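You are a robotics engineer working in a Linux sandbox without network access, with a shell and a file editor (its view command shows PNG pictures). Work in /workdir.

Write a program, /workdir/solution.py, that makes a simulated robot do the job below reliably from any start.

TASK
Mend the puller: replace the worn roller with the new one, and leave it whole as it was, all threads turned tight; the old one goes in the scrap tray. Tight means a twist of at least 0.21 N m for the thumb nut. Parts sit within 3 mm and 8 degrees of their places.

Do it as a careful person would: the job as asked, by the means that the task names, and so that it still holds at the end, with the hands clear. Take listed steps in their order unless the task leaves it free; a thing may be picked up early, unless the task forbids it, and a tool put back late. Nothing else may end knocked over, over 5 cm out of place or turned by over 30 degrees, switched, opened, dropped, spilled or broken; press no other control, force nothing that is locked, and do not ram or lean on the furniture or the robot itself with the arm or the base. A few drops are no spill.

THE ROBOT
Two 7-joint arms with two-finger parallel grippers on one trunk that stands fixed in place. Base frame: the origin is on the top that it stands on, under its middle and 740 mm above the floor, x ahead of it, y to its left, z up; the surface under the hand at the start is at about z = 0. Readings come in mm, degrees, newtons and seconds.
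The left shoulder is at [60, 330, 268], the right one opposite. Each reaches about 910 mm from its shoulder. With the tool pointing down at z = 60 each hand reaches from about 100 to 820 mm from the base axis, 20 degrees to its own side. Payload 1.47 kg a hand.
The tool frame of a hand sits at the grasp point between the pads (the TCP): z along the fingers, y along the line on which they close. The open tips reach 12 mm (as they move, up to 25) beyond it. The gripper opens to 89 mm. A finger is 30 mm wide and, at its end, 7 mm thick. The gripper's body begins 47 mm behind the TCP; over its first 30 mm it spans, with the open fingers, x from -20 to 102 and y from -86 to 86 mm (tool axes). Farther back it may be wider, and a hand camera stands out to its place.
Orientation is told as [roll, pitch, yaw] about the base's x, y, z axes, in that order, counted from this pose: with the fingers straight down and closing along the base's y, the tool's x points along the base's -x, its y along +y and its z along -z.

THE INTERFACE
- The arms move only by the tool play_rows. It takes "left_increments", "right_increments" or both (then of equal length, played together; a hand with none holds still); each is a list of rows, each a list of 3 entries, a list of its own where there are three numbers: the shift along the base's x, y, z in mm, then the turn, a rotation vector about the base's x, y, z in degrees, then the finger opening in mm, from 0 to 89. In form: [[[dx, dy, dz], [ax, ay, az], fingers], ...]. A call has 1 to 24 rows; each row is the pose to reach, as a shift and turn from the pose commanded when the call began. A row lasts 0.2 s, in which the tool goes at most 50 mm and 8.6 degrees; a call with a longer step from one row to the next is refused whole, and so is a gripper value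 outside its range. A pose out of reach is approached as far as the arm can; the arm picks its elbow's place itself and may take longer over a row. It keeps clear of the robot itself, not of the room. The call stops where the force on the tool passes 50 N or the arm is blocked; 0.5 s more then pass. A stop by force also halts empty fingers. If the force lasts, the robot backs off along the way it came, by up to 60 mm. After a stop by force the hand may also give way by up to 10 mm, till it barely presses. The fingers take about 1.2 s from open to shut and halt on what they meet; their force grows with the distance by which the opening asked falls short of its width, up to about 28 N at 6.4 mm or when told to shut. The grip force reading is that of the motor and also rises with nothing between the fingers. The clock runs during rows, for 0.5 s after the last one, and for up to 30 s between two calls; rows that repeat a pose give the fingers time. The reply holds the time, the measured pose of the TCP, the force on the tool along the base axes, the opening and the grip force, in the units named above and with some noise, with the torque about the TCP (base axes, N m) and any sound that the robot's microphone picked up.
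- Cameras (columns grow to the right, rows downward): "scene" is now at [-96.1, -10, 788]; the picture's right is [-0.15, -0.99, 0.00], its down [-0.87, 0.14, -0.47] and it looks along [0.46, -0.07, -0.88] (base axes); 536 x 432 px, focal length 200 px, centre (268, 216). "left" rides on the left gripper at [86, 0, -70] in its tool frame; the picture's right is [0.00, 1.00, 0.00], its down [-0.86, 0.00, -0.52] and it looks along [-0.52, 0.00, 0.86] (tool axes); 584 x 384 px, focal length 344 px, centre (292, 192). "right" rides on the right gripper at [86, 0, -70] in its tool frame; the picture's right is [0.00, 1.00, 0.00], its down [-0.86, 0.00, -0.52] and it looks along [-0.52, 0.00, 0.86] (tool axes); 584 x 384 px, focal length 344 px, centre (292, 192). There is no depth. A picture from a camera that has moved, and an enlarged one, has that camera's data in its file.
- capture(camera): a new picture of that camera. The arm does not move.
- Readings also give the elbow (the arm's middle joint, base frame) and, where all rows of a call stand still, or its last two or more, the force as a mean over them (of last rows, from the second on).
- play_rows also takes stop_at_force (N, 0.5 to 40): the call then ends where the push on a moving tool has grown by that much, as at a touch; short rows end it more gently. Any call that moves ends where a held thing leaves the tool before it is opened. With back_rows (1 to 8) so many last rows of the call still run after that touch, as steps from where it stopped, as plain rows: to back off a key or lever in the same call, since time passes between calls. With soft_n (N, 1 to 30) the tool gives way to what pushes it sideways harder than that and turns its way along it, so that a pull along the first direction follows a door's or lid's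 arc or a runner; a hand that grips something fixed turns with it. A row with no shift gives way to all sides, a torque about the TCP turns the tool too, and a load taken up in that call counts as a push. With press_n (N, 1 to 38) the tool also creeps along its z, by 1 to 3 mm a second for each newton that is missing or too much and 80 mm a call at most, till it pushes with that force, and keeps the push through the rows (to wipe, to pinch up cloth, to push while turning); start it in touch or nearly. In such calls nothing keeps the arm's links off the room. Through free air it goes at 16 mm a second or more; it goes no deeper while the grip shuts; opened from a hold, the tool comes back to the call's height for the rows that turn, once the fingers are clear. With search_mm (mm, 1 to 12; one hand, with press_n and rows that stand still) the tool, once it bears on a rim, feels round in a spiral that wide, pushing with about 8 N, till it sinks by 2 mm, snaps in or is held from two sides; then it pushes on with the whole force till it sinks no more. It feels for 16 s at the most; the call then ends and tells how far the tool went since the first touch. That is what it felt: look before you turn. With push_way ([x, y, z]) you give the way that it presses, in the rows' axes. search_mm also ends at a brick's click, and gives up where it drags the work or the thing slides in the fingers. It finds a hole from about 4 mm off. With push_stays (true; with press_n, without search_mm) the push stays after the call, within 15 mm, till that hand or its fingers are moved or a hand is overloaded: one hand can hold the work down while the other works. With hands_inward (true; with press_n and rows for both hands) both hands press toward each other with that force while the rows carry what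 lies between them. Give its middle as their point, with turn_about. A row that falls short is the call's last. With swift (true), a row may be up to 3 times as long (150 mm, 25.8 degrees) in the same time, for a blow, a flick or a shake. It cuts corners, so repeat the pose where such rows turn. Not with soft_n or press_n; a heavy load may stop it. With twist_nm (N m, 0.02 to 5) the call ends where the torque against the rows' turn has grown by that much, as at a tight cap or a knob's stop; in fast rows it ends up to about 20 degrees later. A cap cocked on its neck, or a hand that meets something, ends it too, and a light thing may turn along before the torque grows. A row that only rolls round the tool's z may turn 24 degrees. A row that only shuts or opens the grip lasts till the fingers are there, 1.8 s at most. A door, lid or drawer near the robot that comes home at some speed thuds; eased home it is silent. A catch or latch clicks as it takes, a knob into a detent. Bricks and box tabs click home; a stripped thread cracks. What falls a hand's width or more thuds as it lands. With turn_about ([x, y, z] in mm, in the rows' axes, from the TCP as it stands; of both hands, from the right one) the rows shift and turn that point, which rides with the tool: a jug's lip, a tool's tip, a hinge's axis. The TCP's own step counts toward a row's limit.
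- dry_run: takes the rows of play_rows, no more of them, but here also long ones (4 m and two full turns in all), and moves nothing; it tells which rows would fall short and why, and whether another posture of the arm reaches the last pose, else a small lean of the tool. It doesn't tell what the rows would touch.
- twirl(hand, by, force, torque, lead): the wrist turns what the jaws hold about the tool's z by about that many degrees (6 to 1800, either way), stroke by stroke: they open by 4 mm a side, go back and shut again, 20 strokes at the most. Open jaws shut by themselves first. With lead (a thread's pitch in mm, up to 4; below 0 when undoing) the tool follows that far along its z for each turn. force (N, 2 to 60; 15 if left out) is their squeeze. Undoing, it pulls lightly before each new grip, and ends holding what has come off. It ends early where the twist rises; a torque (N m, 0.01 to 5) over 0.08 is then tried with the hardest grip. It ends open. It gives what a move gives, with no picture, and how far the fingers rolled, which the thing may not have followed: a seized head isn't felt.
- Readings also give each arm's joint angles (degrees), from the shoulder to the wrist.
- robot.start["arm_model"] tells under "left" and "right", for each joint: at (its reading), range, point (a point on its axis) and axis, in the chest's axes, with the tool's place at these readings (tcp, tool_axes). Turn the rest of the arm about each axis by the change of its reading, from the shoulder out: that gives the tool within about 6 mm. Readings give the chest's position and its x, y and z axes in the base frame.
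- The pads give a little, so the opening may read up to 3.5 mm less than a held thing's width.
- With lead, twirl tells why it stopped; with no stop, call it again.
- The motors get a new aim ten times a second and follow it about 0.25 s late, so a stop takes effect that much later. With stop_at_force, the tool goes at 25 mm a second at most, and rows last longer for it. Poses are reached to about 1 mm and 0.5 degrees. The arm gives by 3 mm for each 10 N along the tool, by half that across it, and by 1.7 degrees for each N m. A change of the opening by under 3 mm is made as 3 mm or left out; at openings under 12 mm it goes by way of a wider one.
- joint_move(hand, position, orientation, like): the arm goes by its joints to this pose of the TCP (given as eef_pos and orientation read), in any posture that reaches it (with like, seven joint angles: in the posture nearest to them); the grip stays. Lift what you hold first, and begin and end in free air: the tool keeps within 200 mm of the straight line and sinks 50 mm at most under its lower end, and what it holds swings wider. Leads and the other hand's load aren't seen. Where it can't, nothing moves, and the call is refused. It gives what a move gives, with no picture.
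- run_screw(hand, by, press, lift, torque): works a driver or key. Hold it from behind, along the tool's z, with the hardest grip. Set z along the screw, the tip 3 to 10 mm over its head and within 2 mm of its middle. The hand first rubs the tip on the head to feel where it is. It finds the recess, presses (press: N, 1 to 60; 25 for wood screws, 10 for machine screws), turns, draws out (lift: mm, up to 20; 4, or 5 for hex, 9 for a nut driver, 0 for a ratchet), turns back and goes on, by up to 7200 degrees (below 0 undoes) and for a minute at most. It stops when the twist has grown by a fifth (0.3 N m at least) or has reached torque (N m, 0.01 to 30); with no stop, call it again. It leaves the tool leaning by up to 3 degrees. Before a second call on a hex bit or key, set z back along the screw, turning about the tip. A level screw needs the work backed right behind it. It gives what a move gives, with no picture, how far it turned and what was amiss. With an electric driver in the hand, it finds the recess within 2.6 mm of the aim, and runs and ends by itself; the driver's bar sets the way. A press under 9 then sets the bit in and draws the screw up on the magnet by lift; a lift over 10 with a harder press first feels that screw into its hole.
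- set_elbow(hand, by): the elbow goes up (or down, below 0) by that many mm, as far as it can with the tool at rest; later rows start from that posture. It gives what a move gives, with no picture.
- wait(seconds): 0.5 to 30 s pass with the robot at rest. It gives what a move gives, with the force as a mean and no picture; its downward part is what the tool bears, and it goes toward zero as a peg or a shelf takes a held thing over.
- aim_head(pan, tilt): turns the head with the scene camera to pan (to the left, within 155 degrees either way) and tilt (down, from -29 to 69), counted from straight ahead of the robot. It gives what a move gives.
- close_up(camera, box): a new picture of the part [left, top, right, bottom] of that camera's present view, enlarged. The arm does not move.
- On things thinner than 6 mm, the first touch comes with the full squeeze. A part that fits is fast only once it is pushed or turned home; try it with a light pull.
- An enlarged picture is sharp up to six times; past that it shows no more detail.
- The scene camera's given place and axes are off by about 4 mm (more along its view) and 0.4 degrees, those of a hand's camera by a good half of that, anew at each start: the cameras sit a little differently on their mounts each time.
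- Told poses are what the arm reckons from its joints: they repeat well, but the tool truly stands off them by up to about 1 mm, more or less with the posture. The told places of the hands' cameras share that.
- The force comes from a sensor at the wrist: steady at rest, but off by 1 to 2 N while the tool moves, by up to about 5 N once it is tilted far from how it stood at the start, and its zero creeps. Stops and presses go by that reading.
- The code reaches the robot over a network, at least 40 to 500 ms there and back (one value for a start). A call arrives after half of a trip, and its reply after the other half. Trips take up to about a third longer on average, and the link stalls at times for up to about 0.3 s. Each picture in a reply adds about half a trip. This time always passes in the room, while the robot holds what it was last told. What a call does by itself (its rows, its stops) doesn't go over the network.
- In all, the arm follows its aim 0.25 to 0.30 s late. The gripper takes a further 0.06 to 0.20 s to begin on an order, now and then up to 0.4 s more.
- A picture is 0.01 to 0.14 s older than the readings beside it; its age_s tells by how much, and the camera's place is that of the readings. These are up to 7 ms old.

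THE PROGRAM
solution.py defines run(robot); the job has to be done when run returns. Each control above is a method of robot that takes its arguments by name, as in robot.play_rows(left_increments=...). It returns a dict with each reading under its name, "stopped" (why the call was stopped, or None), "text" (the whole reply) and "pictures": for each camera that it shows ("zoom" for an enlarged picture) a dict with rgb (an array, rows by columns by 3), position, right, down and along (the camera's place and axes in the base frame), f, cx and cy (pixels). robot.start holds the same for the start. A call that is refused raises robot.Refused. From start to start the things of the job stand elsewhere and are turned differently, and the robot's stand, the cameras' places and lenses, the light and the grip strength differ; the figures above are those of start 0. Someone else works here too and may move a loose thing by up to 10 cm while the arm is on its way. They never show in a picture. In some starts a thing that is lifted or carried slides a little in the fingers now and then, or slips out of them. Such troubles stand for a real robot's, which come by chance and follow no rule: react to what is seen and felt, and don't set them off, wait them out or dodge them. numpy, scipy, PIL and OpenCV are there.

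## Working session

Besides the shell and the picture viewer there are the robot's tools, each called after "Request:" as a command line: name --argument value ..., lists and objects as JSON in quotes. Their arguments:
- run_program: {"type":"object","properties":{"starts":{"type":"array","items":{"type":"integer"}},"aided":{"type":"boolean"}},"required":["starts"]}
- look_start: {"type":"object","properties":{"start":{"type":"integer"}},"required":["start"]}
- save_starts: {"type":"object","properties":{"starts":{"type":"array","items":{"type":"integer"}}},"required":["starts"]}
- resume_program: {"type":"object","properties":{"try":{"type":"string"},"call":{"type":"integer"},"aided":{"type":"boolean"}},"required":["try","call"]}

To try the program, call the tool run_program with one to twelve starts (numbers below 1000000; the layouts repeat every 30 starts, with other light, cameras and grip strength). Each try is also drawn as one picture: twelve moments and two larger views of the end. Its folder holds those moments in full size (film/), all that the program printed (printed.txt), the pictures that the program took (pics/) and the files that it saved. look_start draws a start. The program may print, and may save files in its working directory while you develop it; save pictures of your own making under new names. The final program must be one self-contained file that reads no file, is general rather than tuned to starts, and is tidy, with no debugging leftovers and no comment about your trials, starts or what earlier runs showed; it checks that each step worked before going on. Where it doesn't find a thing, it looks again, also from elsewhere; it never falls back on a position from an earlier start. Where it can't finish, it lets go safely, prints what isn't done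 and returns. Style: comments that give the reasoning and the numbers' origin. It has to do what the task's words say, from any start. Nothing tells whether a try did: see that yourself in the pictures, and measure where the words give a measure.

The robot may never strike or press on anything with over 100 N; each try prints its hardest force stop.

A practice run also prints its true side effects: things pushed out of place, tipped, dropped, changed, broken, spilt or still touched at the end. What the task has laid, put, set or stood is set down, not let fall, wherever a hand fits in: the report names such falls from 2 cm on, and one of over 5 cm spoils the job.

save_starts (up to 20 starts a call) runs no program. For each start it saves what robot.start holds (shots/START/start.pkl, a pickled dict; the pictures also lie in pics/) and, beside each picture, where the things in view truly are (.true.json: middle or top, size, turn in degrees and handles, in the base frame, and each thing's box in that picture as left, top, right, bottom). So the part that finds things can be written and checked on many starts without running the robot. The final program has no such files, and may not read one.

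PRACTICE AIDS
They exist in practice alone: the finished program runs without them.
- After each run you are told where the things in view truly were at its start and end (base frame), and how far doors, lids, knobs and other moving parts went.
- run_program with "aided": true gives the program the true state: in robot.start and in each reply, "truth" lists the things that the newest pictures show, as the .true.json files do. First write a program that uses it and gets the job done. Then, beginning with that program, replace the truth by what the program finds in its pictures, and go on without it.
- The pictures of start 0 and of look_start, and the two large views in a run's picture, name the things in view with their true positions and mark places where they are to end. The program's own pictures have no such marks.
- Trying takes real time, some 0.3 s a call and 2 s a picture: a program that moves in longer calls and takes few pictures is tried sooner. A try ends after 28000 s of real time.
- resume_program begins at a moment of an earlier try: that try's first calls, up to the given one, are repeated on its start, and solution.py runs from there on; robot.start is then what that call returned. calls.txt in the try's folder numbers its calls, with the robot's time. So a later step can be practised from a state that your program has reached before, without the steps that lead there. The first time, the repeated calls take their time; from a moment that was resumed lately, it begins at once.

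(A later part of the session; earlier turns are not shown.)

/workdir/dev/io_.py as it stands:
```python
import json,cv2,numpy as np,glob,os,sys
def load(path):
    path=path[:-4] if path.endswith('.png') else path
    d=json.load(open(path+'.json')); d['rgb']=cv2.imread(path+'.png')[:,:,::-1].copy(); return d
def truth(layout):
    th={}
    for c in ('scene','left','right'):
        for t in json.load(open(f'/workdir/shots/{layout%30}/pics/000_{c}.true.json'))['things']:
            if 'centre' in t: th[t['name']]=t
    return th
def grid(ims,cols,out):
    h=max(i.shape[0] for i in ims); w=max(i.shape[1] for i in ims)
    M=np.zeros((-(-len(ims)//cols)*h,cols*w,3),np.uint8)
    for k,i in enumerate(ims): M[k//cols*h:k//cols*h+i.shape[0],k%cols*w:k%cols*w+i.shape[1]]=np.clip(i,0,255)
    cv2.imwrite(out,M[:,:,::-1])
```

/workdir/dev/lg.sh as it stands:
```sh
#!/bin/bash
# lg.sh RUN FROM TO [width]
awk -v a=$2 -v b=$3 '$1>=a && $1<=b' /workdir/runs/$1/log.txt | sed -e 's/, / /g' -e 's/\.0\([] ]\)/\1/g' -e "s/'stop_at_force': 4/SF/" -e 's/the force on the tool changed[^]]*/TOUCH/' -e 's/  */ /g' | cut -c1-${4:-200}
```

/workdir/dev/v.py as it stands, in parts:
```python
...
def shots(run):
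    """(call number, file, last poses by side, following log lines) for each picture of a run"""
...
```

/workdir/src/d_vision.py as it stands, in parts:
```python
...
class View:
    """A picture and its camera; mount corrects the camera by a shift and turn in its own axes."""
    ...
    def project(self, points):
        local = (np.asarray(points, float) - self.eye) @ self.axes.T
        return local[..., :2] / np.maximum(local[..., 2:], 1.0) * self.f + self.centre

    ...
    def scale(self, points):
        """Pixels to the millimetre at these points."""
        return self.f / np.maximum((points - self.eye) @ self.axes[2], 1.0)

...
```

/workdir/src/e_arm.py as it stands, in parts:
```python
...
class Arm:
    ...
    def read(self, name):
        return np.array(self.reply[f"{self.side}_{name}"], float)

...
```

View /tmp/m.png

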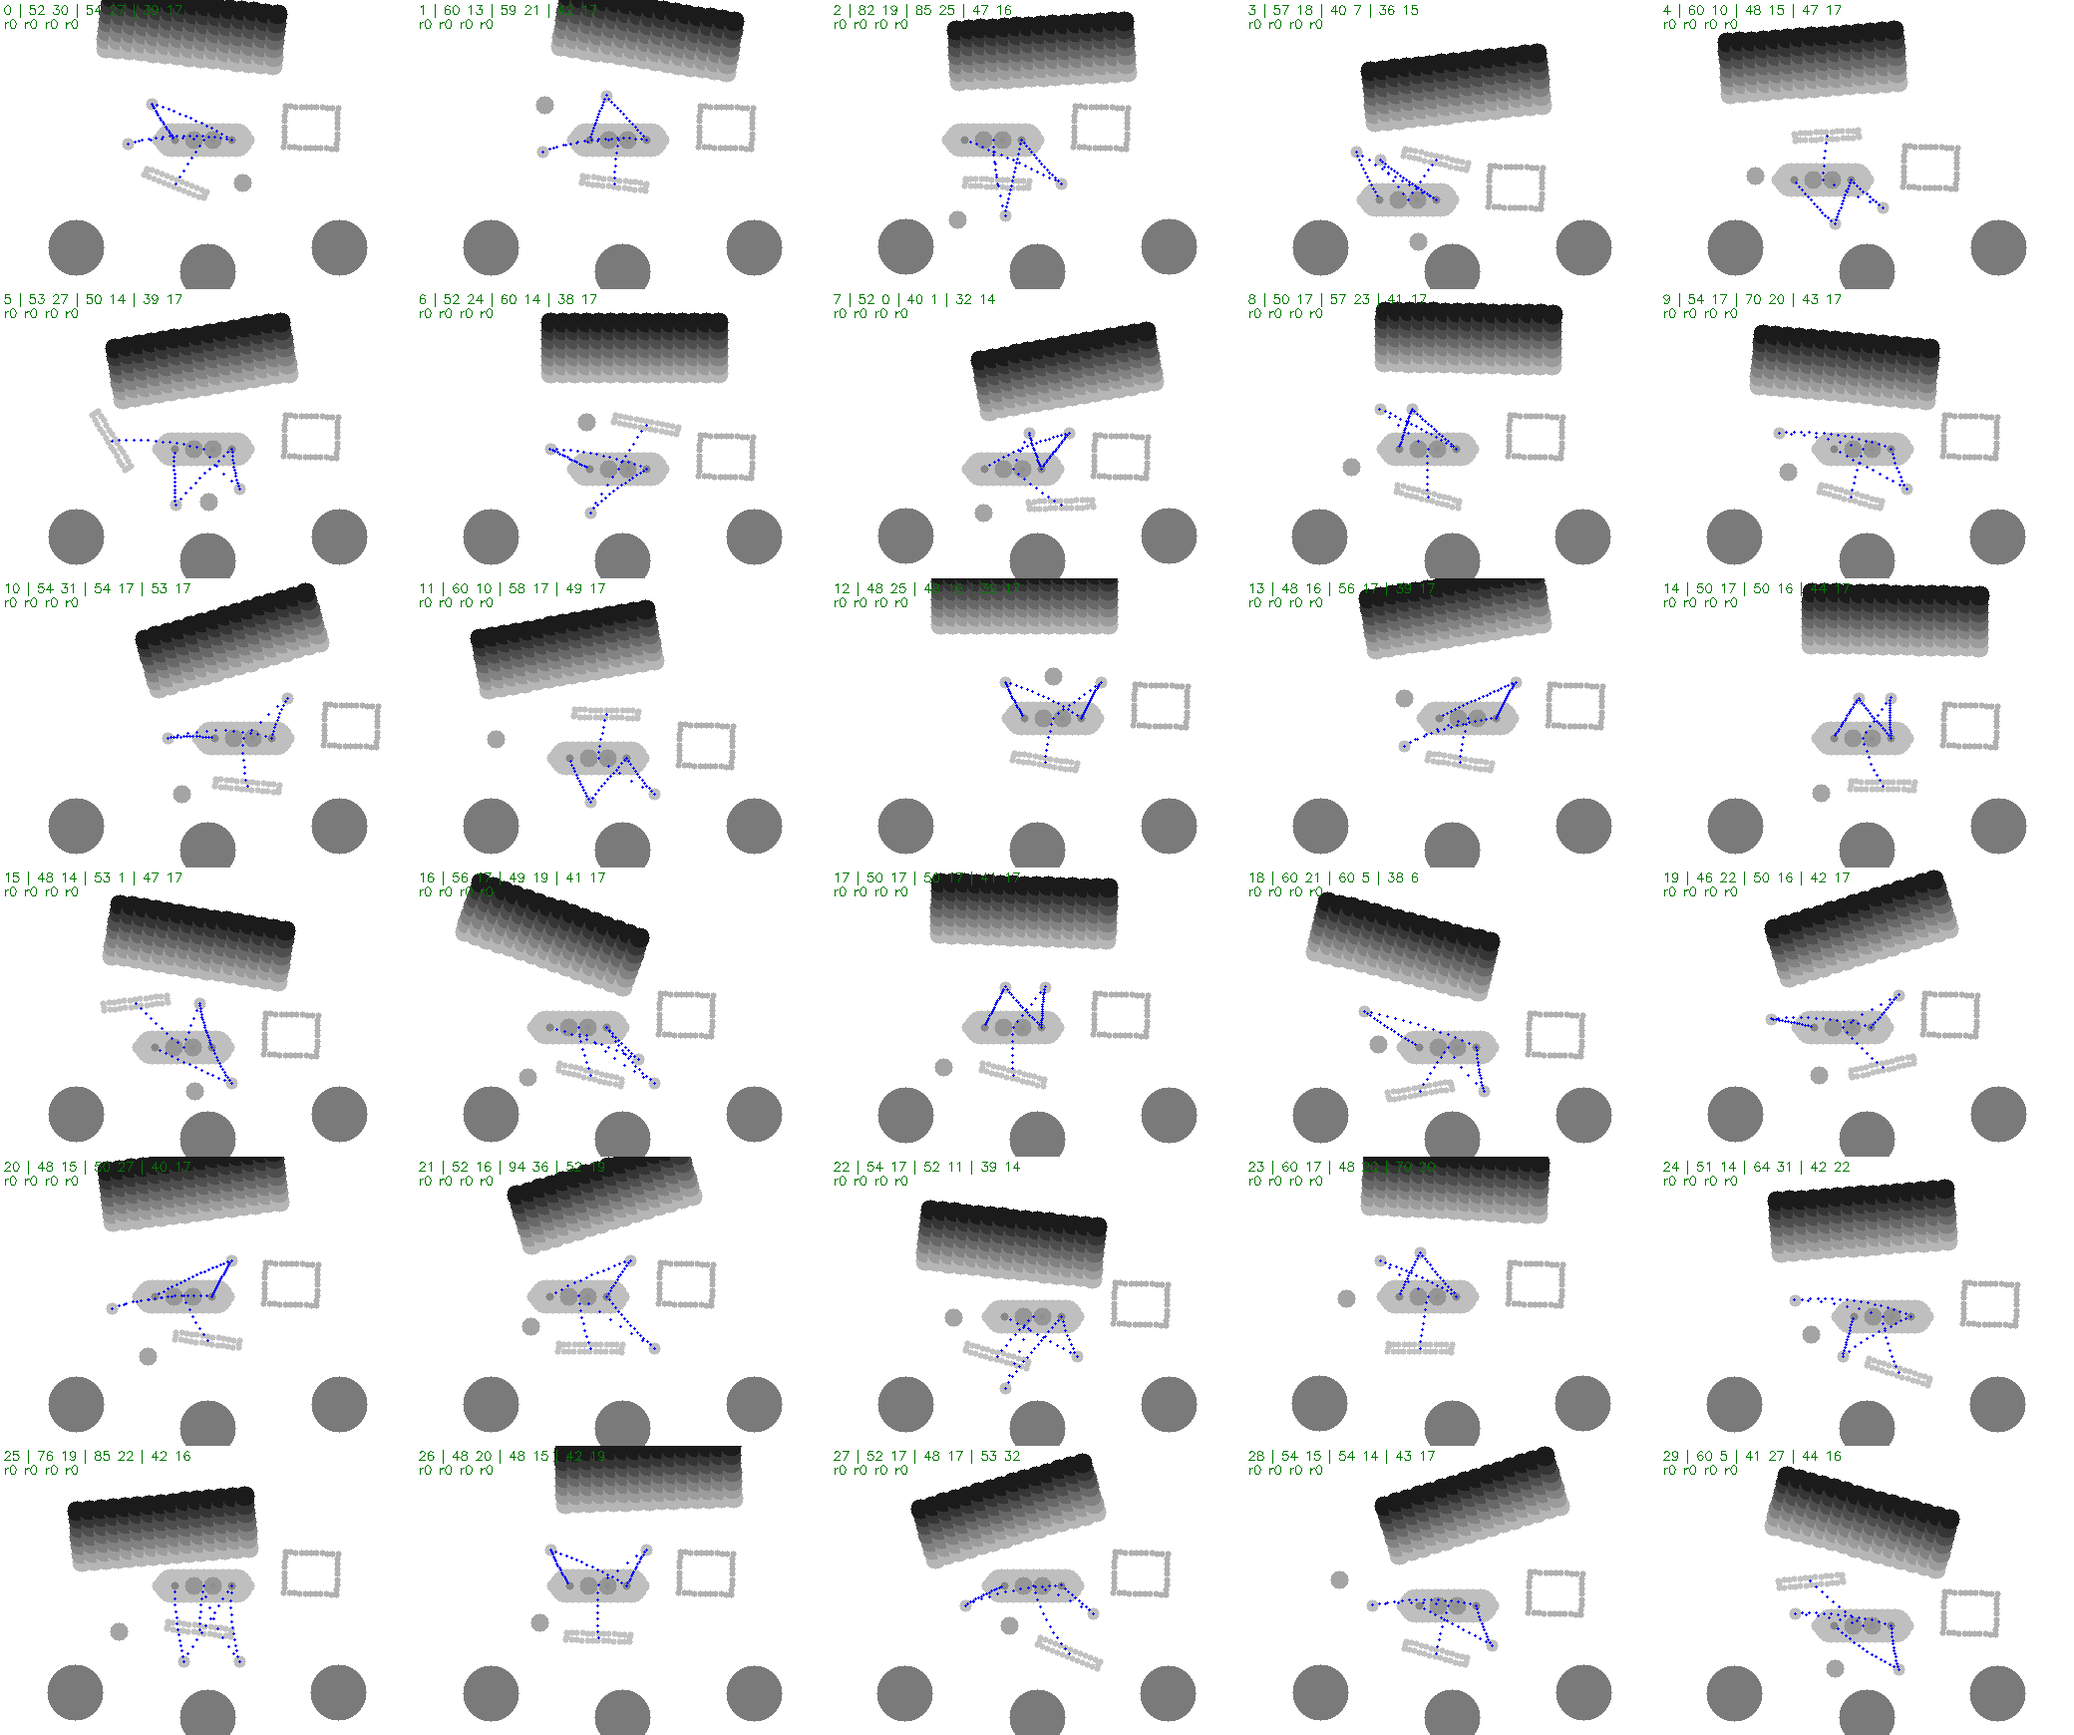

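Request:
run_program --starts '[6,7,16,17,8,9,15,18]' --aided true

```text
start 6: the program ran to its end; ended at 805 s after 426 calls; force stops 0; side effects: none; picture: runs/020_start6/film.png
truly, at the start (base frame, mm): knurled roller middle [230.0, -13.0, 52.0], turned -90.0 degrees; new roller middle [346.0, 89.0, 30.0], turned -91.0 degrees; bearing bridge middle [230.0, 10.0, 89.0], turned -90.0 degrees; thumb nut middle [230.0, 82.0, 102.0], turned -90.0 degrees; thumb nut middle [230.0, -62.0, 102.0], turned -90.0 degrees; worn roller middle [230.0, 33.0, 52.0], turned -90.0 degrees; scrap tray top [260.0, -260.0, 4.0], turned -94.0 degrees; film puller leaflet middle [555.0, -30.0, 133.0], turned -90.0 degrees; scrap tray middle [260.0, -260.0, 20.0], turned -94.0 degrees
truly, at the end (base frame, mm): knurled roller middle [230.0, -13.0, 52.0], turned -90.0 degrees; new roller middle [230.0, 33.0, 52.0], turned 32.0 degrees; bearing bridge middle [231.0, 10.0, 89.0], turned -90.0 degrees; thumb nut middle [338.0, 18.0, 14.0], turned 142.0 degrees; thumb nut middle [121.0, 79.0, 8.0], turned -93.0 degrees; worn roller middle [258.0, -258.0, 34.0], turned -93.0 degrees; scrap tray top [260.0, -260.0, 4.0], turned -94.0 degrees
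Stopped, as no hand can get at the thumb nut. Not done: screw the first nut tight; screw the second nut tight
t=805 calls=426

start 7: the program ran to its end; ended at 714 s after 389 calls; force stops 0; side effects: none; picture: runs/020_start7/film.png
truly, at the start (base frame, mm): knurled roller middle [230.0, 37.0, 52.0], turned -90.0 degrees; new roller middle [119.0, 133.0, 30.0], turned -68.0 degrees; bearing bridge middle [230.0, 60.0, 89.0], turned -90.0 degrees; thumb nut middle [230.0, 132.0, 102.0], turned -90.0 degrees; thumb nut middle [230.0, -12.0, 102.0], turned -90.0 degrees; worn roller middle [230.0, 83.0, 52.0], turned -90.0 degrees; scrap tray top [260.0, -210.0, 4.0], turned -94.0 degrees; film puller leaflet middle [497.0, -73.0, 133.0], turned -80.0 degrees; scrap tray middle [260.0, -210.0, 20.0], turned -94.0 degrees
truly, at the end (base frame, mm): knurled roller middle [230.0, 37.0, 52.0], turned -90.0 degrees; new roller middle [230.0, 83.0, 52.0], turned -91.0 degrees; bearing bridge middle [230.0, 60.0, 89.0], turned -90.0 degrees; thumb nut middle [230.0, 132.0, 102.0], turned -5.0 degrees; thumb nut middle [230.0, -12.0, 102.0], turned -26.0 degrees; worn roller middle [261.0, -210.0, 34.0], turned -94.0 degrees; scrap tray top [260.0, -210.0, 4.0], turned -94.0 degrees
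The puller is mended.
t=714 calls=389

start 16: the program ran to its end; ended at 662 s after 339 calls; force stops 0; side effects: none; picture: runs/020_start16/film.png
truly, at the start (base frame, mm): knurled roller middle [280.0, 87.0, 52.0], turned -90.0 degrees; new roller middle [154.0, 236.0, 30.0], turned -115.0 degrees; bearing bridge middle [280.0, 110.0, 89.0], turned -90.0 degrees; thumb nut middle [280.0, 182.0, 102.0], turned -90.0 degrees; thumb nut middle [280.0, 38.0, 102.0], turned -90.0 degrees; worn roller middle [280.0, 133.0, 52.0], turned -90.0 degrees; scrap tray top [310.0, -160.0, 4.0], turned -94.0 degrees; film puller leaflet middle [533.0, 168.0, 133.0], turned -109.0 degrees; scrap tray middle [310.0, -160.0, 20.0], turned -94.0 degrees
truly, at the end (base frame, mm): knurled roller middle [280.0, 87.0, 52.0], turned -90.0 degrees; new roller middle [280.0, 133.0, 52.0], turned -30.0 degrees; bearing bridge middle [281.0, 110.0, 89.0], turned -90.0 degrees; thumb nut middle [280.0, 182.0, 102.0], turned 18.0 degrees; thumb nut middle [280.0, 38.0, 102.0], turned -4.0 degrees; worn roller middle [308.0, -160.0, 34.0], turned -94.0 degrees; scrap tray top [310.0, -160.0, 4.0], turned -94.0 degrees
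The puller is mended.
t=662 calls=339

start 17: the program ran to its end; ended at 737 s after 370 calls; force stops 0; side effects: none; picture: runs/020_start17/film.png
truly, at the start (base frame, mm): knurled roller middle [280.0, 37.0, 52.0], turned -90.0 degrees; new roller middle [178.0, 235.0, 30.0], turned -61.0 degrees; bearing bridge middle [280.0, 60.0, 89.0], turned -90.0 degrees; thumb nut middle [280.0, 132.0, 102.0], turned -90.0 degrees; thumb nut middle [280.0, -12.0, 102.0], turned -90.0 degrees; worn roller middle [280.0, 83.0, 52.0], turned -90.0 degrees; scrap tray top [310.0, -210.0, 4.0], turned -94.0 degrees; film puller leaflet middle [593.0, 32.0, 133.0], turned -92.0 degrees; scrap tray middle [310.0, -210.0, 20.0], turned -94.0 degrees
truly, at the end (base frame, mm): knurled roller middle [280.0, 37.0, 52.0], turned -90.0 degrees; new roller middle [280.0, 83.0, 52.0], turned 28.0 degrees; bearing bridge middle [280.0, 60.0, 89.0], turned -90.0 degrees; thumb nut middle [280.0, 132.0, 102.0], turned 20.0 degrees; thumb nut middle [280.0, -12.0, 102.0], turned -20.0 degrees; worn roller middle [309.0, -211.0, 34.0], turned -94.0 degrees; scrap tray top [310.0, -210.0, 4.0], turned -94.0 degrees
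The puller is mended.
t=736 calls=370

start 8: the program ran to its end; ended at 694 s after 339 calls; force stops 0; side effects: none; picture: runs/020_start8/film.png
truly, at the start (base frame, mm): knurled roller middle [280.0, 37.0, 52.0], turned -90.0 degrees; new roller middle [233.0, 251.0, 30.0], turned 120.0 degrees; bearing bridge middle [280.0, 60.0, 89.0], turned -90.0 degrees; thumb nut middle [280.0, 132.0, 102.0], turned -90.0 degrees; thumb nut middle [280.0, -12.0, 102.0], turned -90.0 degrees; worn roller middle [280.0, 83.0, 52.0], turned -90.0 degrees; scrap tray top [310.0, -210.0, 4.0], turned -94.0 degrees; film puller leaflet middle [579.0, -42.0, 133.0], turned -91.0 degrees; scrap tray middle [310.0, -210.0, 20.0], turned -94.0 degrees
truly, at the end (base frame, mm): knurled roller middle [280.0, 37.0, 52.0], turned -90.0 degrees; new roller middle [280.0, 83.0, 52.0], turned 150.0 degrees; bearing bridge middle [280.0, 61.0, 89.0], turned -90.0 degrees; thumb nut middle [280.0, 132.0, 102.0], turned 12.0 degrees; thumb nut middle [280.0, -12.0, 102.0], turned -2.0 degrees; worn roller middle [311.0, -209.0, 34.0], turned -95.0 degrees; scrap tray top [310.0, -210.0, 4.0], turned -94.0 degrees
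The puller is mended.
t=694 calls=339

start 9: the program ran to its end; ended at 837 s after 409 calls; force stops 0; side effects: none; picture: runs/020_start9/film.png
truly, at the start (base frame, mm): knurled roller middle [280.0, -13.0, 52.0], turned -90.0 degrees; new roller middle [222.0, 196.0, 30.0], turned 32.0 degrees; bearing bridge middle [280.0, 10.0, 89.0], turned -90.0 degrees; thumb nut middle [280.0, 82.0, 102.0], turned -90.0 degrees; thumb nut middle [280.0, -62.0, 102.0], turned -90.0 degrees; worn roller middle [280.0, 33.0, 52.0], turned -90.0 degrees; scrap tray top [310.0, -260.0, 4.0], turned -94.0 degrees; film puller leaflet middle [507.0, 53.0, 133.0], turned -95.0 degrees; scrap tray middle [310.0, -260.0, 20.0], turned -94.0 degrees
truly, at the end (base frame, mm): knurled roller middle [280.0, -13.0, 52.0], turned -90.0 degrees; new roller middle [280.0, 33.0, 52.0], turned 32.0 degrees; bearing bridge middle [280.0, 10.0, 89.0], turned -90.0 degrees; thumb nut middle [280.0, 82.0, 102.0], turned -86.0 degrees; thumb nut middle [280.0, -62.0, 102.0], turned -7.0 degrees; worn roller middle [307.0, -262.0, 34.0], turned -94.0 degrees; scrap tray top [310.0, -260.0, 4.0], turned -94.0 degrees; hinge rod middle [199.0, 1039.0, 19.0], turned -90.0 degrees; hinge rod middle [233.0, 1039.0, 19.0], turned -90.0 degrees; rod rest middle [250.0, 1045.0, 10.0], turned -90.0 degrees
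The puller is mended.
t=836 calls=409

start 15: the program ran to its end; ended at 661 s after 338 calls; force stops 0; side effects: none; picture: runs/020_start15/film.png
truly, at the start (base frame, mm): knurled roller middle [230.0, 37.0, 52.0], turned -90.0 degrees; new roller middle [119.0, 32.0, 30.0], turned 168.0 degrees; bearing bridge middle [230.0, 60.0, 89.0], turned -90.0 degrees; thumb nut middle [230.0, 132.0, 102.0], turned -90.0 degrees; thumb nut middle [230.0, -12.0, 102.0], turned -90.0 degrees; worn roller middle [230.0, 83.0, 52.0], turned -90.0 degrees; scrap tray top [260.0, -210.0, 4.0], turned -94.0 degrees; film puller leaflet middle [513.0, 18.0, 133.0], turned -99.0 degrees; scrap tray middle [260.0, -210.0, 20.0], turned -94.0 degrees
truly, at the end (base frame, mm): knurled roller middle [230.0, 37.0, 52.0], turned -90.0 degrees; new roller middle [230.0, 82.0, 52.0], turned -150.0 degrees; bearing bridge middle [229.0, 60.0, 89.0], turned -90.0 degrees; thumb nut middle [230.0, 132.0, 102.0], turned 26.0 degrees; thumb nut middle [230.0, -12.0, 102.0], turned -23.0 degrees; worn roller middle [258.0, -209.0, 34.0], turned -94.0 degrees; scrap tray top [260.0, -210.0, 4.0], turned -94.0 degrees
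The puller is mended.
t=660 calls=338

start 18: the program ran to its end; ended at 698 s after 355 calls; force stops 0; side effects: none; picture: runs/020_start18/film.png
truly, at the start (base frame, mm): knurled roller middle [230.0, -13.0, 52.0], turned -90.0 degrees; new roller middle [237.0, 185.0, 30.0], turned 34.0 degrees; bearing bridge middle [230.0, 10.0, 89.0], turned -90.0 degrees; thumb nut middle [230.0, 82.0, 102.0], turned -90.0 degrees; thumb nut middle [230.0, -62.0, 102.0], turned -90.0 degrees; worn roller middle [230.0, 33.0, 52.0], turned -90.0 degrees; scrap tray top [260.0, -260.0, 4.0], turned -94.0 degrees; film puller leaflet middle [503.0, 117.0, 133.0], turned -104.0 degrees; scrap tray middle [260.0, -260.0, 20.0], turned -94.0 degrees
truly, at the end (base frame, mm): knurled roller middle [230.0, -13.0, 52.0], turned -90.0 degrees; new roller middle [230.0, 33.0, 52.0], turned 27.0 degrees; bearing bridge middle [231.0, 11.0, 89.0], turned -90.0 degrees; thumb nut middle [230.0, 82.0, 102.0], turned 18.0 degrees; thumb nut middle [230.0, -62.0, 102.0], turned 122.0 degrees; worn roller middle [259.0, -260.0, 34.0], turned -94.0 degrees; scrap tray top [260.0, -260.0, 4.0], turned -94.0 degrees
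The puller is mended.
t=698 calls=355
```

```bash
cd /workdir; for s in 6 7 16 17 8 9 15 18; do echo "== $s"; grep -E '!!|thud|REFUSED' runs/020_start$s/log.txt | cut -c1-150; done; grep -E '>>|<<' runs/020_start6/log.txt | grep -v sink | tail -60 | cut -c1-170
```

```text
== 6
 172  337.2    play r 9 [-115.3, -55.9, 0.1] [-0.1, 0.1, 62.7] 0  -> [267.0, 55.9, 174.5] [0.2, 0.1, -112.7] F [0.3, 0.4, 0.4] M -0.02 w 2.1 j137 [-41
 172  337.2 !! go Dropped (new roller)
 172  337.2 !! offer Dropped (new roller)
 172  337.2 !! fit_roller Dropped (new roller)
 217  422.2 !! go Dropped (new roller)
 217  422.2 !! offer Dropped (new roller)
 217  422.2 !! fit_roller Dropped (new roller)
 242  469.2    play r 24 [-44.7, -7.8, -0.1] [84.7, 31.5, -143.9] 0  -> [380.2, 132.4, 158.5] [-0.3, 9.6, -50.5] F [0.2, 0.8, -0.4] M -0.01 w 21.3 j13
 242  469.2 !! go Dropped (new roller)
 242  469.2 !! put_down Dropped (new roller)
 242  469.2 !! fetch Dropped (new roller)
 242  469.2 !! offer Dropped (new roller)
 242  469.2 !! fit_roller Dropped (new roller)
 330  623.6    play r 16 [-50.0, -98.7, -0.2] [-0.1, 0.0, 115.9] 0  -> [243.4, 109.6, 149.4] [0.2, 0.0, -29.9] F [0.1, 0.6, 0.0] M -0.02 w 0.0 j137 [-
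 330  623.6 !! go Dropped (thumb nut)
 330  623.6 !! offer Dropped (thumb nut)
 330  623.6 !! screw_on Dropped (thumb nut)
 425  800.0 !! best_grasp Failure (no hand can get at the thumb nut)
 425  800.0 !! pick Failure (no hand can get at the thumb nut)
 425  800.0 !! fetch Failure (no hand can get at the thumb nut)
 425  800.0 !! offer Failure (no hand can get at the thumb nut)
 425  800.0 !! screw_on Failure (no hand can get at the thumb nut)
 426  805.4 !! best_grasp Failure (no hand can get at the thumb nut)
 426  805.4 !! pick Failure (no hand can get at the thumb nut)
 426  805.4 !! fetch Failure (no hand can get at the thumb nut)
 426  805.4 !! offer Failure (no hand can get at the thumb nut)
 426  805.4 !! screw_on Failure (no hand can get at the thumb nut)
 426  805.4 !! best_grasp Failure (no hand can get at the thumb nut)
 426  805.4 !! pick Failure (no hand can get at the thumb nut)
 426  805.4 !! fetch Failure (no hand can get at the thumb nut)
 426  805.4 !! offer Failure (no hand can get at the thumb nut)
 426  805.4 !! screw_on Failure (no hand can get at the thumb nut)
== 7
== 16
== 17
 150  312.5 !! draw_off Dropped (worn roller)
 150  312.5 !! lift_off Dropped (worn roller)
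 150  312.5 !! fetch Dropped (worn roller)
 150  312.5 !! scrap Dropped (worn roller)
== 8
== 9
  83  156.4    play r 13 [-100.3, -181.1, 0.0] [-0.0, 0.1, -96.4] 0  -> [191.2, -78.8, 149.1] [-0.3, 0.2, -88.6] F [0.4, -0.1, -0.9] M 0.0 w 0.0 j137 
  83  156.4 !! go Dropped (thumb nut)
  83  156.4 !! put_down Dropped (thumb nut)
  83  156.4 !! take_off Dropped (thumb nut)
 212  423.6 !! go Dropped (bridge)
 212  423.6 !! offer Dropped (bridge)
 212  423.6 !! fit_bridge Dropped (bridge)
 262  511.7 !! go Dropped (thumb nut)
 262  511.7 !! put_down Dropped (thumb nut)
 262  511.7 !! fetch Dropped (thumb nut)
 262  511.7 !! offer Dropped (thumb nut)
 262  511.7 !! screw_on Dropped (thumb nut)
== 15
== 18
 143  277.9 !! sink Dropped (bridge)
 143  277.9 !! set_down Dropped (bridge)
 143  277.9 !! put_down Dropped (bridge)
 143  277.9 !! take_off Dropped (bridge)
 342  643.5 >> screw_on ( thumb nut)
 342  643.5 >> offer ( thumb nut)
 342  643.5 >> fetch ( thumb nut)
 342  643.5 >> pick ( thumb nut)
 343  643.5 << best_grasp ( thumb nut ()) = (right 0 -30)
 343  643.5 >> approach ( right thumb nut 0 -30)
 347  655.0 << look ( right thumb nut 130) = True
 350  662.0 << look ( right thumb nut 20) = True
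 351  663.4 << approach ( right thumb nut 0 -30) = True
 353  668.3 << pick ( thumb nut) = right
 353  668.3 >> put_down ( right)
 356  675.6 >> set_down ( right <358.14 -3.08 25.49 y-94.6 t60.0>)
 359  686.6 << set_down ( right <358.14 -3.08 25.49 y-94.6 t60.0>) = True
 359  686.6 >> pick ( thumb nut)
 360  686.6 << best_grasp ( thumb nut ()) = (right 0 -30)
 360  686.6 >> approach ( right thumb nut 0 -30)
 362  690.0 << look ( right thumb nut 130) = True
 362  690.0 << approach ( right thumb nut 0 -30) = False
 363  690.0 << best_grasp ( thumb nut ()) = (right 0 0)
 363  690.0 >> approach ( right thumb nut 0 0)
 365  692.8 << look ( right thumb nut 130) = True
 368  699.4 << look ( right thumb nut 20) = False
 369  700.9 << approach ( right thumb nut 0 0) = True
 371  705.8 << pick ( thumb nut) = right
 371  705.8 << fetch ( thumb nut) = right
 376  711.9 >> put_down ( right)
 378  717.8 >> set_down ( right <340.00 20.00 27.00 y-128.7 t0.0>)
 381  728.6 << set_down ( right <340.00 20.00 27.00 y-128.7 t0.0>) = True
 381  728.6 >> fetch ( thumb nut)
 381  728.6 >> pick ( thumb nut)
 382  728.6 << best_grasp ( thumb nut ()) = (right 0 0)
 382  728.6 >> approach ( right thumb nut 0 0)
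 384  729.8 << look ( right thumb nut 130) = True
 387  736.5 << look ( right thumb nut 20) = False
 388  737.9 << approach ( right thumb nut 0 0) = True
 390  742.8 << pick ( thumb nut) = right
 390  742.8 << fetch ( thumb nut) = right
 395  750.1 >> put_down ( right)
 397  755.9 >> set_down ( right <340.00 20.00 27.00 y-128.7 t0.0>)
 400  766.9 << set_down ( right <340.00 20.00 27.00 y-128.7 t0.0>) = True
 400  766.9 >> fetch ( thumb nut)
 400  766.9 >> pick ( thumb nut)
 401  766.9 << best_grasp ( thumb nut ()) = (right 0 0)
 401  766.9 >> approach ( right thumb nut 0 0)
 403  768.2 << look ( right thumb nut 130) = False
 403  768.2 >> search ( thumb nut)
 413  781.0 << approach ( right thumb nut 0 0) = False
 414  781.0 << best_grasp ( thumb nut ()) = (right 60 0)
 414  781.0 >> approach ( right thumb nut 60 0)
 416  788.5 << look ( right thumb nut 130) = False
 416  788.5 >> search ( thumb nut)
 425  800.0 << approach ( right thumb nut 60 0) = False
 426  805.4 >> screw_on ( thumb nut)
 426  805.4 >> offer ( thumb nut)
 426  805.4 >> fetch ( thumb nut)
 426  805.4 >> pick ( thumb nut)
 426  805.4 >> screw_on ( thumb nut)
 426  805.4 >> offer ( thumb nut)
 426  805.4 >> fetch ( thumb nut)
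 426  805.4 >> pick ( thumb nut)
```

```bash
cd /workdir; dev/lg.sh 020_start6 330 426 230 | grep -v " land " | grep -v "sink" | head -170
```

```text
 330 623.6 play r 16 [-50 -98.7 -0.2] [-0.1 0 115.9] 0 -> [243.4 109.6 149.4] [0.2 0 -29.9] F [0.1 0.6 0] M -0.02 w 0 j137 [-78 145 -87] ['heard: thud' 'stopped in row 12 (right hand): the held thing left the tool; the commanded p
 330 623.6 !! go Dropped (thumb nut)
 330 623.6 !! offer Dropped (thumb nut)
 330 623.6 !! screw_on Dropped (thumb nut)
 331 625.5 play r 1 [0 0 0] [0 0 0] 64 -> [243.4 109.4 149] [0.1 0 -29.9] F [0 0.2 -0.1] M -0.03 w 64.4 j137 [-78 145 -87] 
 332 626.3 play r 1 [0 0 30.6] [-0 0 0] 64 -> [243.1 109.7 180] [0.2 0 -29.9] F [0 0.5 -0.1] M -0.03 w 64.4 j137 [-77 144 -85] 
 332 626.3 >> inspect ( thumb nut)
 333 628.8 play r 9 [-13.4 -27.3 0] [-0.1 0.2 -60.3] 64 -> [230.5 81.7 179.5] [0.2 0.2 -90.3] F [-0.1 0.2 -0.3] M -0.03 w 64.4 j137 [-70 138 -21] 
 334 628.8 capture {'camera': 'right'} thumb nut [445 102 8] y-119 t180; film puller leaflet [557 -31 133] y-91 t0
 334 628.8 fit NUT <229.89 82.30 109.12 y89.9 t0.0> q0.47 
 334 628.8 fit NUT <229.72 82.35 110.92 y89.8 t0.0> q0.36 
 334 628.8 fit NUT <229.76 82.26 114.90 y87.3 t0.0> q0.25 
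 334 628.8 fit NUT <229.87 82.30 119.26 y89.8 t0.0> q0.22 
 334 628.8 fit NUT <230.01 82.28 126.86 y89.8 t0.0> q0.16 
 334 628.8 fit NUT <230.10 82.28 129.88 y89.8 t0.0> q0.11 
 334 628.8 fit NUT <230.16 82.26 135.69 y89.5 t0.0> q0.17 
 334 628.8 >> search ( thumb nut)
 335 630.7 play r 5 [0 -0 150.2] [-0 0 -0] 64 -> [229.4 81.9 330] [0.2 0.2 -90.2] F [-0.1 0.6 0.1] M -0.03 w 64.4 j137 [-72 143 -18] 
 336 636.1 play r 24 [108.7 -522.9 -0] [0 0.1 -103.6] 64 -> [338.9 -440.9 329.9] [-0.1 0 166] F [0 0.4 -0.1] M -0.04 w 64.4 j137 [-134 139 30] 
 337 639.4 play r 13 [-128.3 -302.7 0] [0 0 -56.1] 64 -> [210.2 -743.6 330.8] [-0.1 0 110.2] F [0.2 0.5 -0.2] M -0.03 w 64.4 j137 [-149 116 38] 
 338 642.4 join r {'hand': 'right' 'position': [210.48886306329425 -743.4647531457997 329.99999999999994] 'orientation': [0 0 109.99999999999999] 'like': [-70 0 0 100 0 80 0]} -> [210.9 -743.3 330] [0.1 0 110] F [0.1 0.3 0] M -0.0
 339 643.5 aim_head {'pan': 0 'tilt': 62} 
 340 643.5 capture {'camera': 'scene'} 
 341 643.5 close_up {'camera': 'scene' 'box': [103 91 428 353]} 
 342 643.5 close_up {'camera': 'scene' 'box': [191 149 280 221]} 
 342 643.5 fit NUT <440.34 102.05 16.00 y-14.1 t0.0> q0.72 
 342 643.5 fit Lying <439.24 102.11 29.77 y7.5 t0.0> q0.67 
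 342 643.5 fit Lying <450.63 105.08 29.77 y-156.5 t0.0> q0.57 
 342 643.5 fit Lying <434.27 111.68 29.77 y107 t0.0> q0.48 
 342 643.5 fit UPSIDE <443.97 102.92 16.00 y1 t0.0> q0.99 
 342 643.5 >> screw_on ( thumb nut)
 342 643.5 >> offer ( thumb nut)
 342 643.5 >> fetch ( thumb nut)
 342 643.5 >> pick ( thumb nut)
 343 643.5 dry right every row is in reach
 343 643.5 << best_grasp ( thumb nut ()) = (right 0 -30)
 343 643.5 >> approach ( right thumb nut 0 -30)
 344 650.1 play r 24 [146.9 453 -92.3] [-3.2 25.2 152.7] 64 -> [356.8 -290.7 237.9] [0.1 -18.4 -95.5] F [0.3 0.8 0.1] M -0.04 w 64.4 j137 [-15 30 -74] 
 345 653.8 play r 15 [-6.9 391.8 -57.7] [-9.6 -8.8 96.2] 64 -> [350.4 101.7 180] [-0.2 -29.9 1.2] F [-0.7 -0.5 0.7] M 0.02 w 64.4 j137 [2 65 -81] 
 346 655 play r 1 [0 0 0] [0 0 0] 50 -> [350.2 101.4 179.7] [-0.2 -29.9 1.2] F [-1 -0.8 0.5] M 0.03 w 50.4 j137 [2 65 -81] 
 347 655 capture {'camera': 'right'} 
 347 655 fit NUT <439.58 103.12 16.00 y9.5 t0.0> q0.75 
 347 655 fit UPSIDE <445.34 103.25 16.00 y-0.5 t0.0> q0.94 
 347 655 << look ( right thumb nut 130) = True
 348 656.5 play r 1 [1.4 0.2 0] [0.1 -0 -0] 50 -> [351.3 101.4 179.5] [-0.2 -29.9 1.2] F [-1.1 -0.7 0.5] M 0.02 w 50.4 j137 [2 65 -81] 
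 349 662 play r 3 [60.9 1.1 -105.5] [0 0 0] 50 {SF.0} -> [412.8 102.7 74.6] [-0.2 -30 1.2] F [-1 -0.4 0.2] M 0.02 w 50.4 j137 [12 50 -70] 
 350 662 capture {'camera': 'right'} 
 350 662 fit NUT <445.35 101.82 16.00 y1.4 t0.0> q0.78 
 350 662 fit Lying <438.64 101.90 29.77 y-4.8 t0.0> q0.58 
 350 662 fit Lying <451.07 102.59 29.77 y-173 t0.0> q0.41 
 350 662 fit Lying <429.81 104.28 29.77 y25.3 t0.0> q0.46 
 350 662 fit Lying <427.26 115.57 29.77 y-88.9 t0.0> q0.18 
 350 662 fit Lying <438.61 87.43 29.77 y99.2 t0.0> q0.31 
 350 662 fit Lying <437.86 115.09 29.77 y-86.4 t0.0> q0.15 
 350 662 fit UPSIDE <445.55 101.75 16.00 y0.6 t0.0> q0.89 
 350 662 << look ( right thumb nut 20) = True
 351 663.4 play r 1 [0.4 -1.4 0.1] [0.1 -0 -0] 50 -> [412.6 101 73.9] [-0.2 -29.9 1.2] F [-0.8 -0.8 0.5] M 0.04 w 50.4 j137 [12 50 -70] 
 351 663.4 << approach ( right thumb nut 0 -30) = True
 352 666.9 play r 6 [25 0.4 -43.2] [0 0 0] 50 {SF.0} -> [438.3 101.6 30.9] [-0.2 -29.9 1.2] F [-0.9 -0.6 0.5] M 0.02 w 50.4 j137 [14 45 -67] 
 353 668.3 play r 1 [0 0 0] [0 0 0] 0 -> [438.3 101.7 31] [0.2 -29.9 1] F [-1.3 -0.8 0.7] M 0.01 w 27.9 j137 [14 45 -67] 
 353 668.3 << pick ( thumb nut) = right
 353 668.3 >> put_down ( right)
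 354 668.3 dry right every row is in reach
 355 671.4 play r 6 [0 0 116.4] [0 -0 -0] 0 -> [438.3 101 147.4] [0.2 -29.9 1] F [-0.9 -1.1 -0.2] M 0.04 w 27.9 j137 [5 56 -82] 
 356 675.6 play r 18 [-79.8 -104.5 0] [72.1 67.8 -73.4] 0 -> [358.2 -2.8 147.9] [-0.3 60 -95] F [-0.4 -0.7 -2.6] M -0.08 w 27.9 j137 [-62 88 -77] 
 356 675.6 >> set_down ( right <358.14 -3.08 25.49 y-94.6 t60.0>)
 357 683.7 play r 20 [-0 -0 -127.1] [0 0 0] 0 {SF.0} -> [358.3 -2.3 25.6] [-0.2 59.9 -94.8] F [-0.3 -1.1 -1] M -0.08 w 27.9 j137 [-47 61 -90] ["stopped in row 18 (right hand): TOUCH]
 358 684.9 play r 1 [0 0 0] [0 0 0] 50 -> [358.2 -3.2 25.5] [-0.2 59.9 -94.8] F [-0.3 -1 -1.5] M -0.07 w 50 j137 [-47 61 -90] 
 359 686.6 play r 5 [0 -0 154.4] [0 0 -0] 50 -> [358 -3.5 179.6] [-0.2 59.7 -94.8] F [-0.8 -0.9 -1.9] M -0.14 w 50 j137 [-67 95 -69] 
 359 686.6 << set_down ( right <358.14 -3.08 25.49 y-94.6 t60.0>) = True
 359 686.6 >> pick ( thumb nut)
 360 686.6 dry right every row is in reach
 360 686.6 << best_grasp ( thumb nut ()) = (right 0 -30)
 360 686.6 >> approach ( right thumb nut 0 -30)
 361 690 play r 12 [9.1 112.4 0] [-89.6 7.2 0.1] 50 -> [367.8 109.7 180.1] [0 -30 -94.7] F [0.4 1.2 -0.1] M -0.06 w 50 j137 [-89 127 -43] 
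 362 690 capture {'camera': 'right'} thumb nut [360 20 14] y176 t90
 362 690 fit NUT <360.07 30.50 16.00 y-101.3 t0.0> q0.94 
 362 690 fit UPSIDE <358.79 11.42 16.00 y-95.9 t0.0> q0.56 
 362 690 fit UPSIDE <360.08 30.95 16.00 y-94.2 t0.0> q0.56 
 362 690 << look ( right thumb nut 130) = True
 362 690 << approach ( right thumb nut 0 -30) = False
 363 690 dry right every row is in reach
 363 690 << best_grasp ( thumb nut ()) = (right 0 0)
 363 690 >> approach ( right thumb nut 0 0)
 364 692.8 play r 5 [-7.5 -79.4 -0] [29.9 -2.4 0] 50 -> [359.8 30.2 179.7] [0.2 -0.1 -94.8] F [0.4 0.3 -0.4] M -0.04 w 50 j137 [-58 106 -43] 
 365 692.8 capture {'camera': 'right'} 
 365 692.8 fit NUT <359.68 21.53 16.00 y-95.6 t0.0> q0.73 
 365 692.8 fit UPSIDE <360.25 20.27 16.00 y-93.3 t0.0> q0.67 
 365 692.8 fit UPSIDE <360.40 30.71 16.00 y-92.1 t0.0> q0.46 
 365 692.8 << look ( right thumb nut 130) = True
 366 694.6 play r 1 [-0.3 -8.9 0] [0 0.1 0.1] 50 -> [359.3 21.3 180] [0.2 -0.1 -94.8] F [0.1 0.1 -0.4] M -0.04 w 50 j137 [-55 103 -41] 
 367 699.4 play r 3 [-0 -0 -102.9] [0 0 0] 50 {SF.0} -> [359.8 21.4 77.2] [0.2 -0.2 -94.8] F [0.1 0.3 -0.2] M -0.04 w 50 j137 [-72 120 -57] 
 368 699.4 capture {'camera': 'right'} 
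 368 699.4 fit NUT <359.93 31.26 16.00 y-94.6 t0.0> q0.56 
 368 699.4 fit NUT <359.85 41.46 16.00 y-96 t0.0> q0.44 
 368 699.4 fit NUT <360.39 21.00 16.00 y-95 t0.0> q0.44 
 368 699.4 fit NUT <370.03 18.07 16.00 y-97.9 t0.0> q0.34 
 368 699.4 fit NUT <350.94 14.35 16.00 y-93.2 t0.0> q0.38 
 368 699.4 fit NUT <349.04 28.35 16.00 y-94.6 t0.0> q0.22 
 368 699.4 fit Lying <359.15 21.19 29.77 y-95.3 t0.0> q0.66 
 368 699.4 fit Lying <370.59 27.43 29.77 y2.9 t0.0> q0.51 
 368 699.4 fit Lying <349.21 26.44 29.77 y177.2 t0.0> q0.46 
 368 699.4 fit Lying <359.91 33.01 29.77 y-94.7 t0.0> q0.52 
 368 699.4 fit Lying <349.52 38.05 29.77 y174.6 t0.0> q0.42 
 368 699.4 fit Lying <369.93 38.23 29.77 y3.2 t0.0> q0.44 
 368 699.4 fit UPSIDE <359.89 31.10 16.00 y-96 t0.0> q0.56 
 368 699.4 fit UPSIDE <363.35 16.84 16.00 y-93.7 t0.0> q0.47 
 368 699.4 fit UPSIDE <353.11 18.56 16.00 y-93.2 t0.0> q0.43 
 368 699.4 fit UPSIDE <359.81 41.32 16.00 y-96.5 t0.0> q0.38 
 368 699.4 fit UPSIDE <348.62 6.31 16.00 y-93.6 t0.0> q0.28 
 368 699.4 fit UPSIDE <377.63 7.04 16.00 y-94.7 t0.0> q0.12 
 368 699.4 << look ( right thumb nut 20) = False
 369 700.9 play r 1 [0.1 0.1 0] [0 0.1 0.1] 50 -> [359.7 21.5 77.2] [0.2 -0.1 -94.8] F [0.3 0.3 0] M -0.03 w 50 j137 [-72 120 -57] 
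 369 700.9 << approach ( right thumb nut 0 0) = True
 370 704.3 play r 7 [-0 -0 -50.1] [0 0 0] 50 {SF.0} -> [359.5 21.5 26.8] [-0.3 -0.2 -94.7] F [0.2 0.5 -0.2] M -0.03 w 50 j137 [-79 129 -63] 
 371 705.8 play r 1 [0 0 0] [0 0 0] 0 -> [359.6 21.7 26.9] [-0.3 -0.2 -94.7] F [0.1 0.2 0] M -0.03 w 27.6 j137 [-79 129 -63] 
 371 705.8 << pick ( thumb nut) = right
 371 705.8 << fetch ( thumb nut) = right
 372 707.8 play r 7 [0 0 122] [-0 -0 -0] 0 -> [359.7 21.6 148.8] [-0.1 -0.1 -94.6] F [0 0.5 -0.7] M -0.03 w 27.6 j137 [-61 108 -48] 
 373 711 play r 13 [-129.7 60.8 0.1] [0 0 97.3] 0 -> [230 81.7 149.1] [-0.1 0 2.8] F [-0.1 0 -0.7] M -0.03 w 27.6 j137 [-49 116 -118] 
 374 711.9 play r 1 [-0 -0 -0] [0 0 0] 0 {SF.0} -> [230.2 82 148.8] [-0.1 0 2.7] F [0 0 -1.1] M -0.04 w 27.6 j137 [-49 116 -118] 
 375 711.9 capture {'camera': 'right'} thumb nut [231 82 136] y-87 t90
 376 711.9 close_up {'camera': 'right' 'box': [217 227 387 339]} 
 376 711.9 fit NUT <227.38 81.68 131.55 y2.7 t0.1> q0.55 
 376 711.9 fit NUT <227.24 81.65 131.69 y2.7 t0.1> q0.55 
 376 711.9 fit NUT <224.08 81.63 137.01 y3.2 t0.1> q0.50 
 376 711.9 fit NUT <224.61 81.70 136.60 y2.7 t0.1> q0.45 
 376 711.9 fit NUT <228.01 81.62 139.79 y2.7 t0.1> q0.16 
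 376 711.9 fit NUT <229.20 81.69 141.20 y2.7 t0.1> q0.33 
 376 711.9 fit NUT <233.12 82.02 140.33 y4.4 t0.1> q0.40 
 376 711.9 fit NUT <227.33 83.30 148.61 y2.7 t0.1> q0.42 
 376 711.9 fit NUT <231.84 83.59 148.48 y2.7 t0.1> q0.29 
 376 711.9 >> put_down ( right)
 377 711.9 dry right every row is in reach
 378 717.8 play r 18 [110 -62.1 0] [0 -0 -131.3] 0 -> [339.6 20.2 148.8] [-0.2 0 -128.5] F [-0.2 0.8 -0.8] M -0.04 w 27.6 j137 [-58 109 -5] 
 378 717.8 >> set_down ( right <340.00 20.00 27.00 y-128.7 t0.0>)
 379 725.7 play r 20 [-0 -0 -126.9] [0 0 0] 0 {SF.0} -> [339.9 20.1 26.9] [-0.2 0 -128.5] F [-0.1 0.7 0.4] M -0.03 w 27.6 j137 [-77 130 -27] ["stopped in row 18 (right hand): TOUCH]
 380 727 play r 1 [0 0 0] [0 0 0] 50 -> [339.9 20.1 26.9] [-0.2 0 -128.5] F [0.1 0.5 -0.2] M -0.03 w 50 j137 [-77 130 -27] 
 381 728.6 play r 5 [0 0 153.1] [-0 0 -0] 50 -> [340.3 20.5 179.8] [-0.1 0.2 -128.6] F [0.3 0.4 -0.3] M -0.04 w 50 j137 [-49 101 4] 
 381 728.6 << set_down ( right <340.00 20.00 27.00 y-128.7 t0.0>) = True
 381 728.6 >> fetch ( thumb nut)
 381 728.6 >> pick ( thumb nut)
 382 728.6 dry right every row is in reach
 382 728.6 << best_grasp ( thumb nut ()) = (right 0 0)
 382 728.6 >> approach ( right thumb nut 0 0)
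 383 729.8 play r 1 [-0 0 0] [-0.1 -0.2 -0] 50 -> [340.2 20.6 180] [0 0.2 -128.7] F [0.2 0 -0.4] M -0.04 w 50 j137 [-49 101 4] 
 384 729.8 capture {'camera': 'right'} thumb nut [339 19 14] y142 t90
 384 729.8 fit NUT <341.04 21.14 16.00 y-133.9 t0.0> q0.70 
 384 729.8 fit Lying <341.98 23.84 29.77 y51.8 t0.0> q0.64 
 384 729.8 fit UPSIDE <337.53 19.88 16.00 y-124.4 t0.0> q0.64 
 384 729.8 fit UPSIDE <344.88 10.46 16.00 y-128.5 t0.0> q0.53 
 384 729.8 << look ( right thumb nut 130) = True
 385 731.7 play r 1 [1.1 0.9 0] [-0 0 0.1] 50 -> [341.1 20.5 180] [0 0.2 -128.6] F [0.3 0.3 -0.2] M -0.03 w 50 j137 [-48 101 4] 
 386 736.5 play r 3 [-0 -0 -103] [0 0 0] 50 {SF.0} -> [341.5 21.1 76.8] [0 0.1 -128.6] F [0.3 0.2 -0.5] M -0.03 w 50 j137 [-68 118 -21] 
 387 736.5 capture {'camera': 'right'} 
 387 736.5 fit NUT <344.85 28.08 16.00 y-127.8 t0.0> q0.62 
 387 736.5 fit NUT <339.29 19.49 16.00 y-131.6 t0.0> q0.56 
 387 736.5 fit NUT <345.71 11.51 16.00 y-120.7 t0.0> q0.27 
 387 736.5 fit NUT <327.91 20.27 16.00 y-127.9 t0.0> q0.33 
 387 736.5 fit NUT <347.43 38.15 16.00 y-128.3 t0.0> q0.30 
 387 736.5 fit NUT <335.04 32.52 16.00 y-128.5 t0.0> q0.27 
 387 736.5 fit Lying <338.70 20.30 29.77 y-130.6 t0.0> q0.70 
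 387 736.5 fit Lying <333.40 30.59 29.77 y143.8 t0.0> q0.43 
 387 736.5 fit Lying <350.49 19.46 29.77 y-35.5 t0.0> q0.42 
 387 736.5 fit Lying <326.45 21.48 29.77 y143.5 t0.0> q0.23 
 387 736.5 fit Lying <345.93 29.50 29.77 y-130.6 t0.0> q0.43 
 387 736.5 fit UPSIDE <343.51 26.23 16.00 y-130.5 t0.0> q0.54 
 387 736.5 fit UPSIDE <337.00 16.16 16.00 y-127.5 t0.0> q0.55 
 387 736.5 fit UPSIDE <343.63 6.95 16.00 y-129.1 t0.0> q0.25 
 387 736.5 fit UPSIDE <327.98 22.56 16.00 y-125.7 t0.0> q0.25 
```

```bash
cd /workdir; python - <<'EOF'
exec(open('/workdir/dev/v.py').read())
print([n for n,f,l,ls in shots('020_start6') if n>330])
EOF
```

```text
[334, 340, 341, 342, 347, 350, 362, 365, 368, 375, 376, 384, 387, 394, 395, 403, 409, 410, 411, 412, 413, 416, 421, 422, 423, 424, 425]
```

```bash
cd /workdir; cat dev/io_.py; cat > /tmp/c.py <<'EOF'
import sys; exec(open('/workdir/dev/v.py').read())
# crops round a 3D point: c.py RUN COLS call:x,y,z ...
run=sys.argv[1]; S={n:f for n,f,l,ls in shots(run)}; ims=[]
for a in sys.argv[3:]:
    n,p=a.split(':'); v=View(load(S[int(n)])); p=np.array(eval(p),float); r=p[3] if len(p)>3 else 26; p=p[:3]
    c=v.project(p); h=r*v.scale(p); size=400; k=size/(2*h); M=np.array([[k,0,size/2-k*c[0]],[0,k,size/2-k*c[1]]])
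    im=cv2.warpAffine(v.rgb,M,(size,size),flags=cv2.INTER_CUBIC); cv2.putText(im,n,(3,16),0,0.6,(255,0,0),2); ims.append(im)
grid(ims,int(sys.argv[2]),'/tmp/m.png')
EOF
python /tmp/c.py 020_start6 4 362:360,20,14 365:360,20,14 368:360,20,14 376:231,82,136 384:339,19,14 387:339,19,14 403:338,18,14 416:338,18,14
```

```text
import json,cv2,numpy as np,glob,os,sys
def load(path):
    path=path[:-4] if path.endswith('.png') else path
    d=json.load(open(path+'.json')); d['rgb']=cv2.imread(path+'.png')[:,:,::-1].copy(); return d
def truth(layout):
    th={}
    for c in ('scene','left','right'):
        for t in json.load(open(f'/workdir/shots/{layout%30}/pics/000_{c}.true.json'))['things']:
            if 'centre' in t: th[t['name']]=t
    return th
def grid(ims,cols,out):
    h=max(i.shape[0] for i in ims); w=max(i.shape[1] for i in ims)
    M=np.zeros((-(-len(ims)//cols)*h,cols*w,3),np.uint8)
    for k,i in enumerate(ims): M[k//cols*h:k//cols*h+i.shape[0],k%cols*w:k%cols*w+i.shape[1]]=np.clip(i,0,255)
    cv2.imwrite(out,M[:,:,::-1])
```

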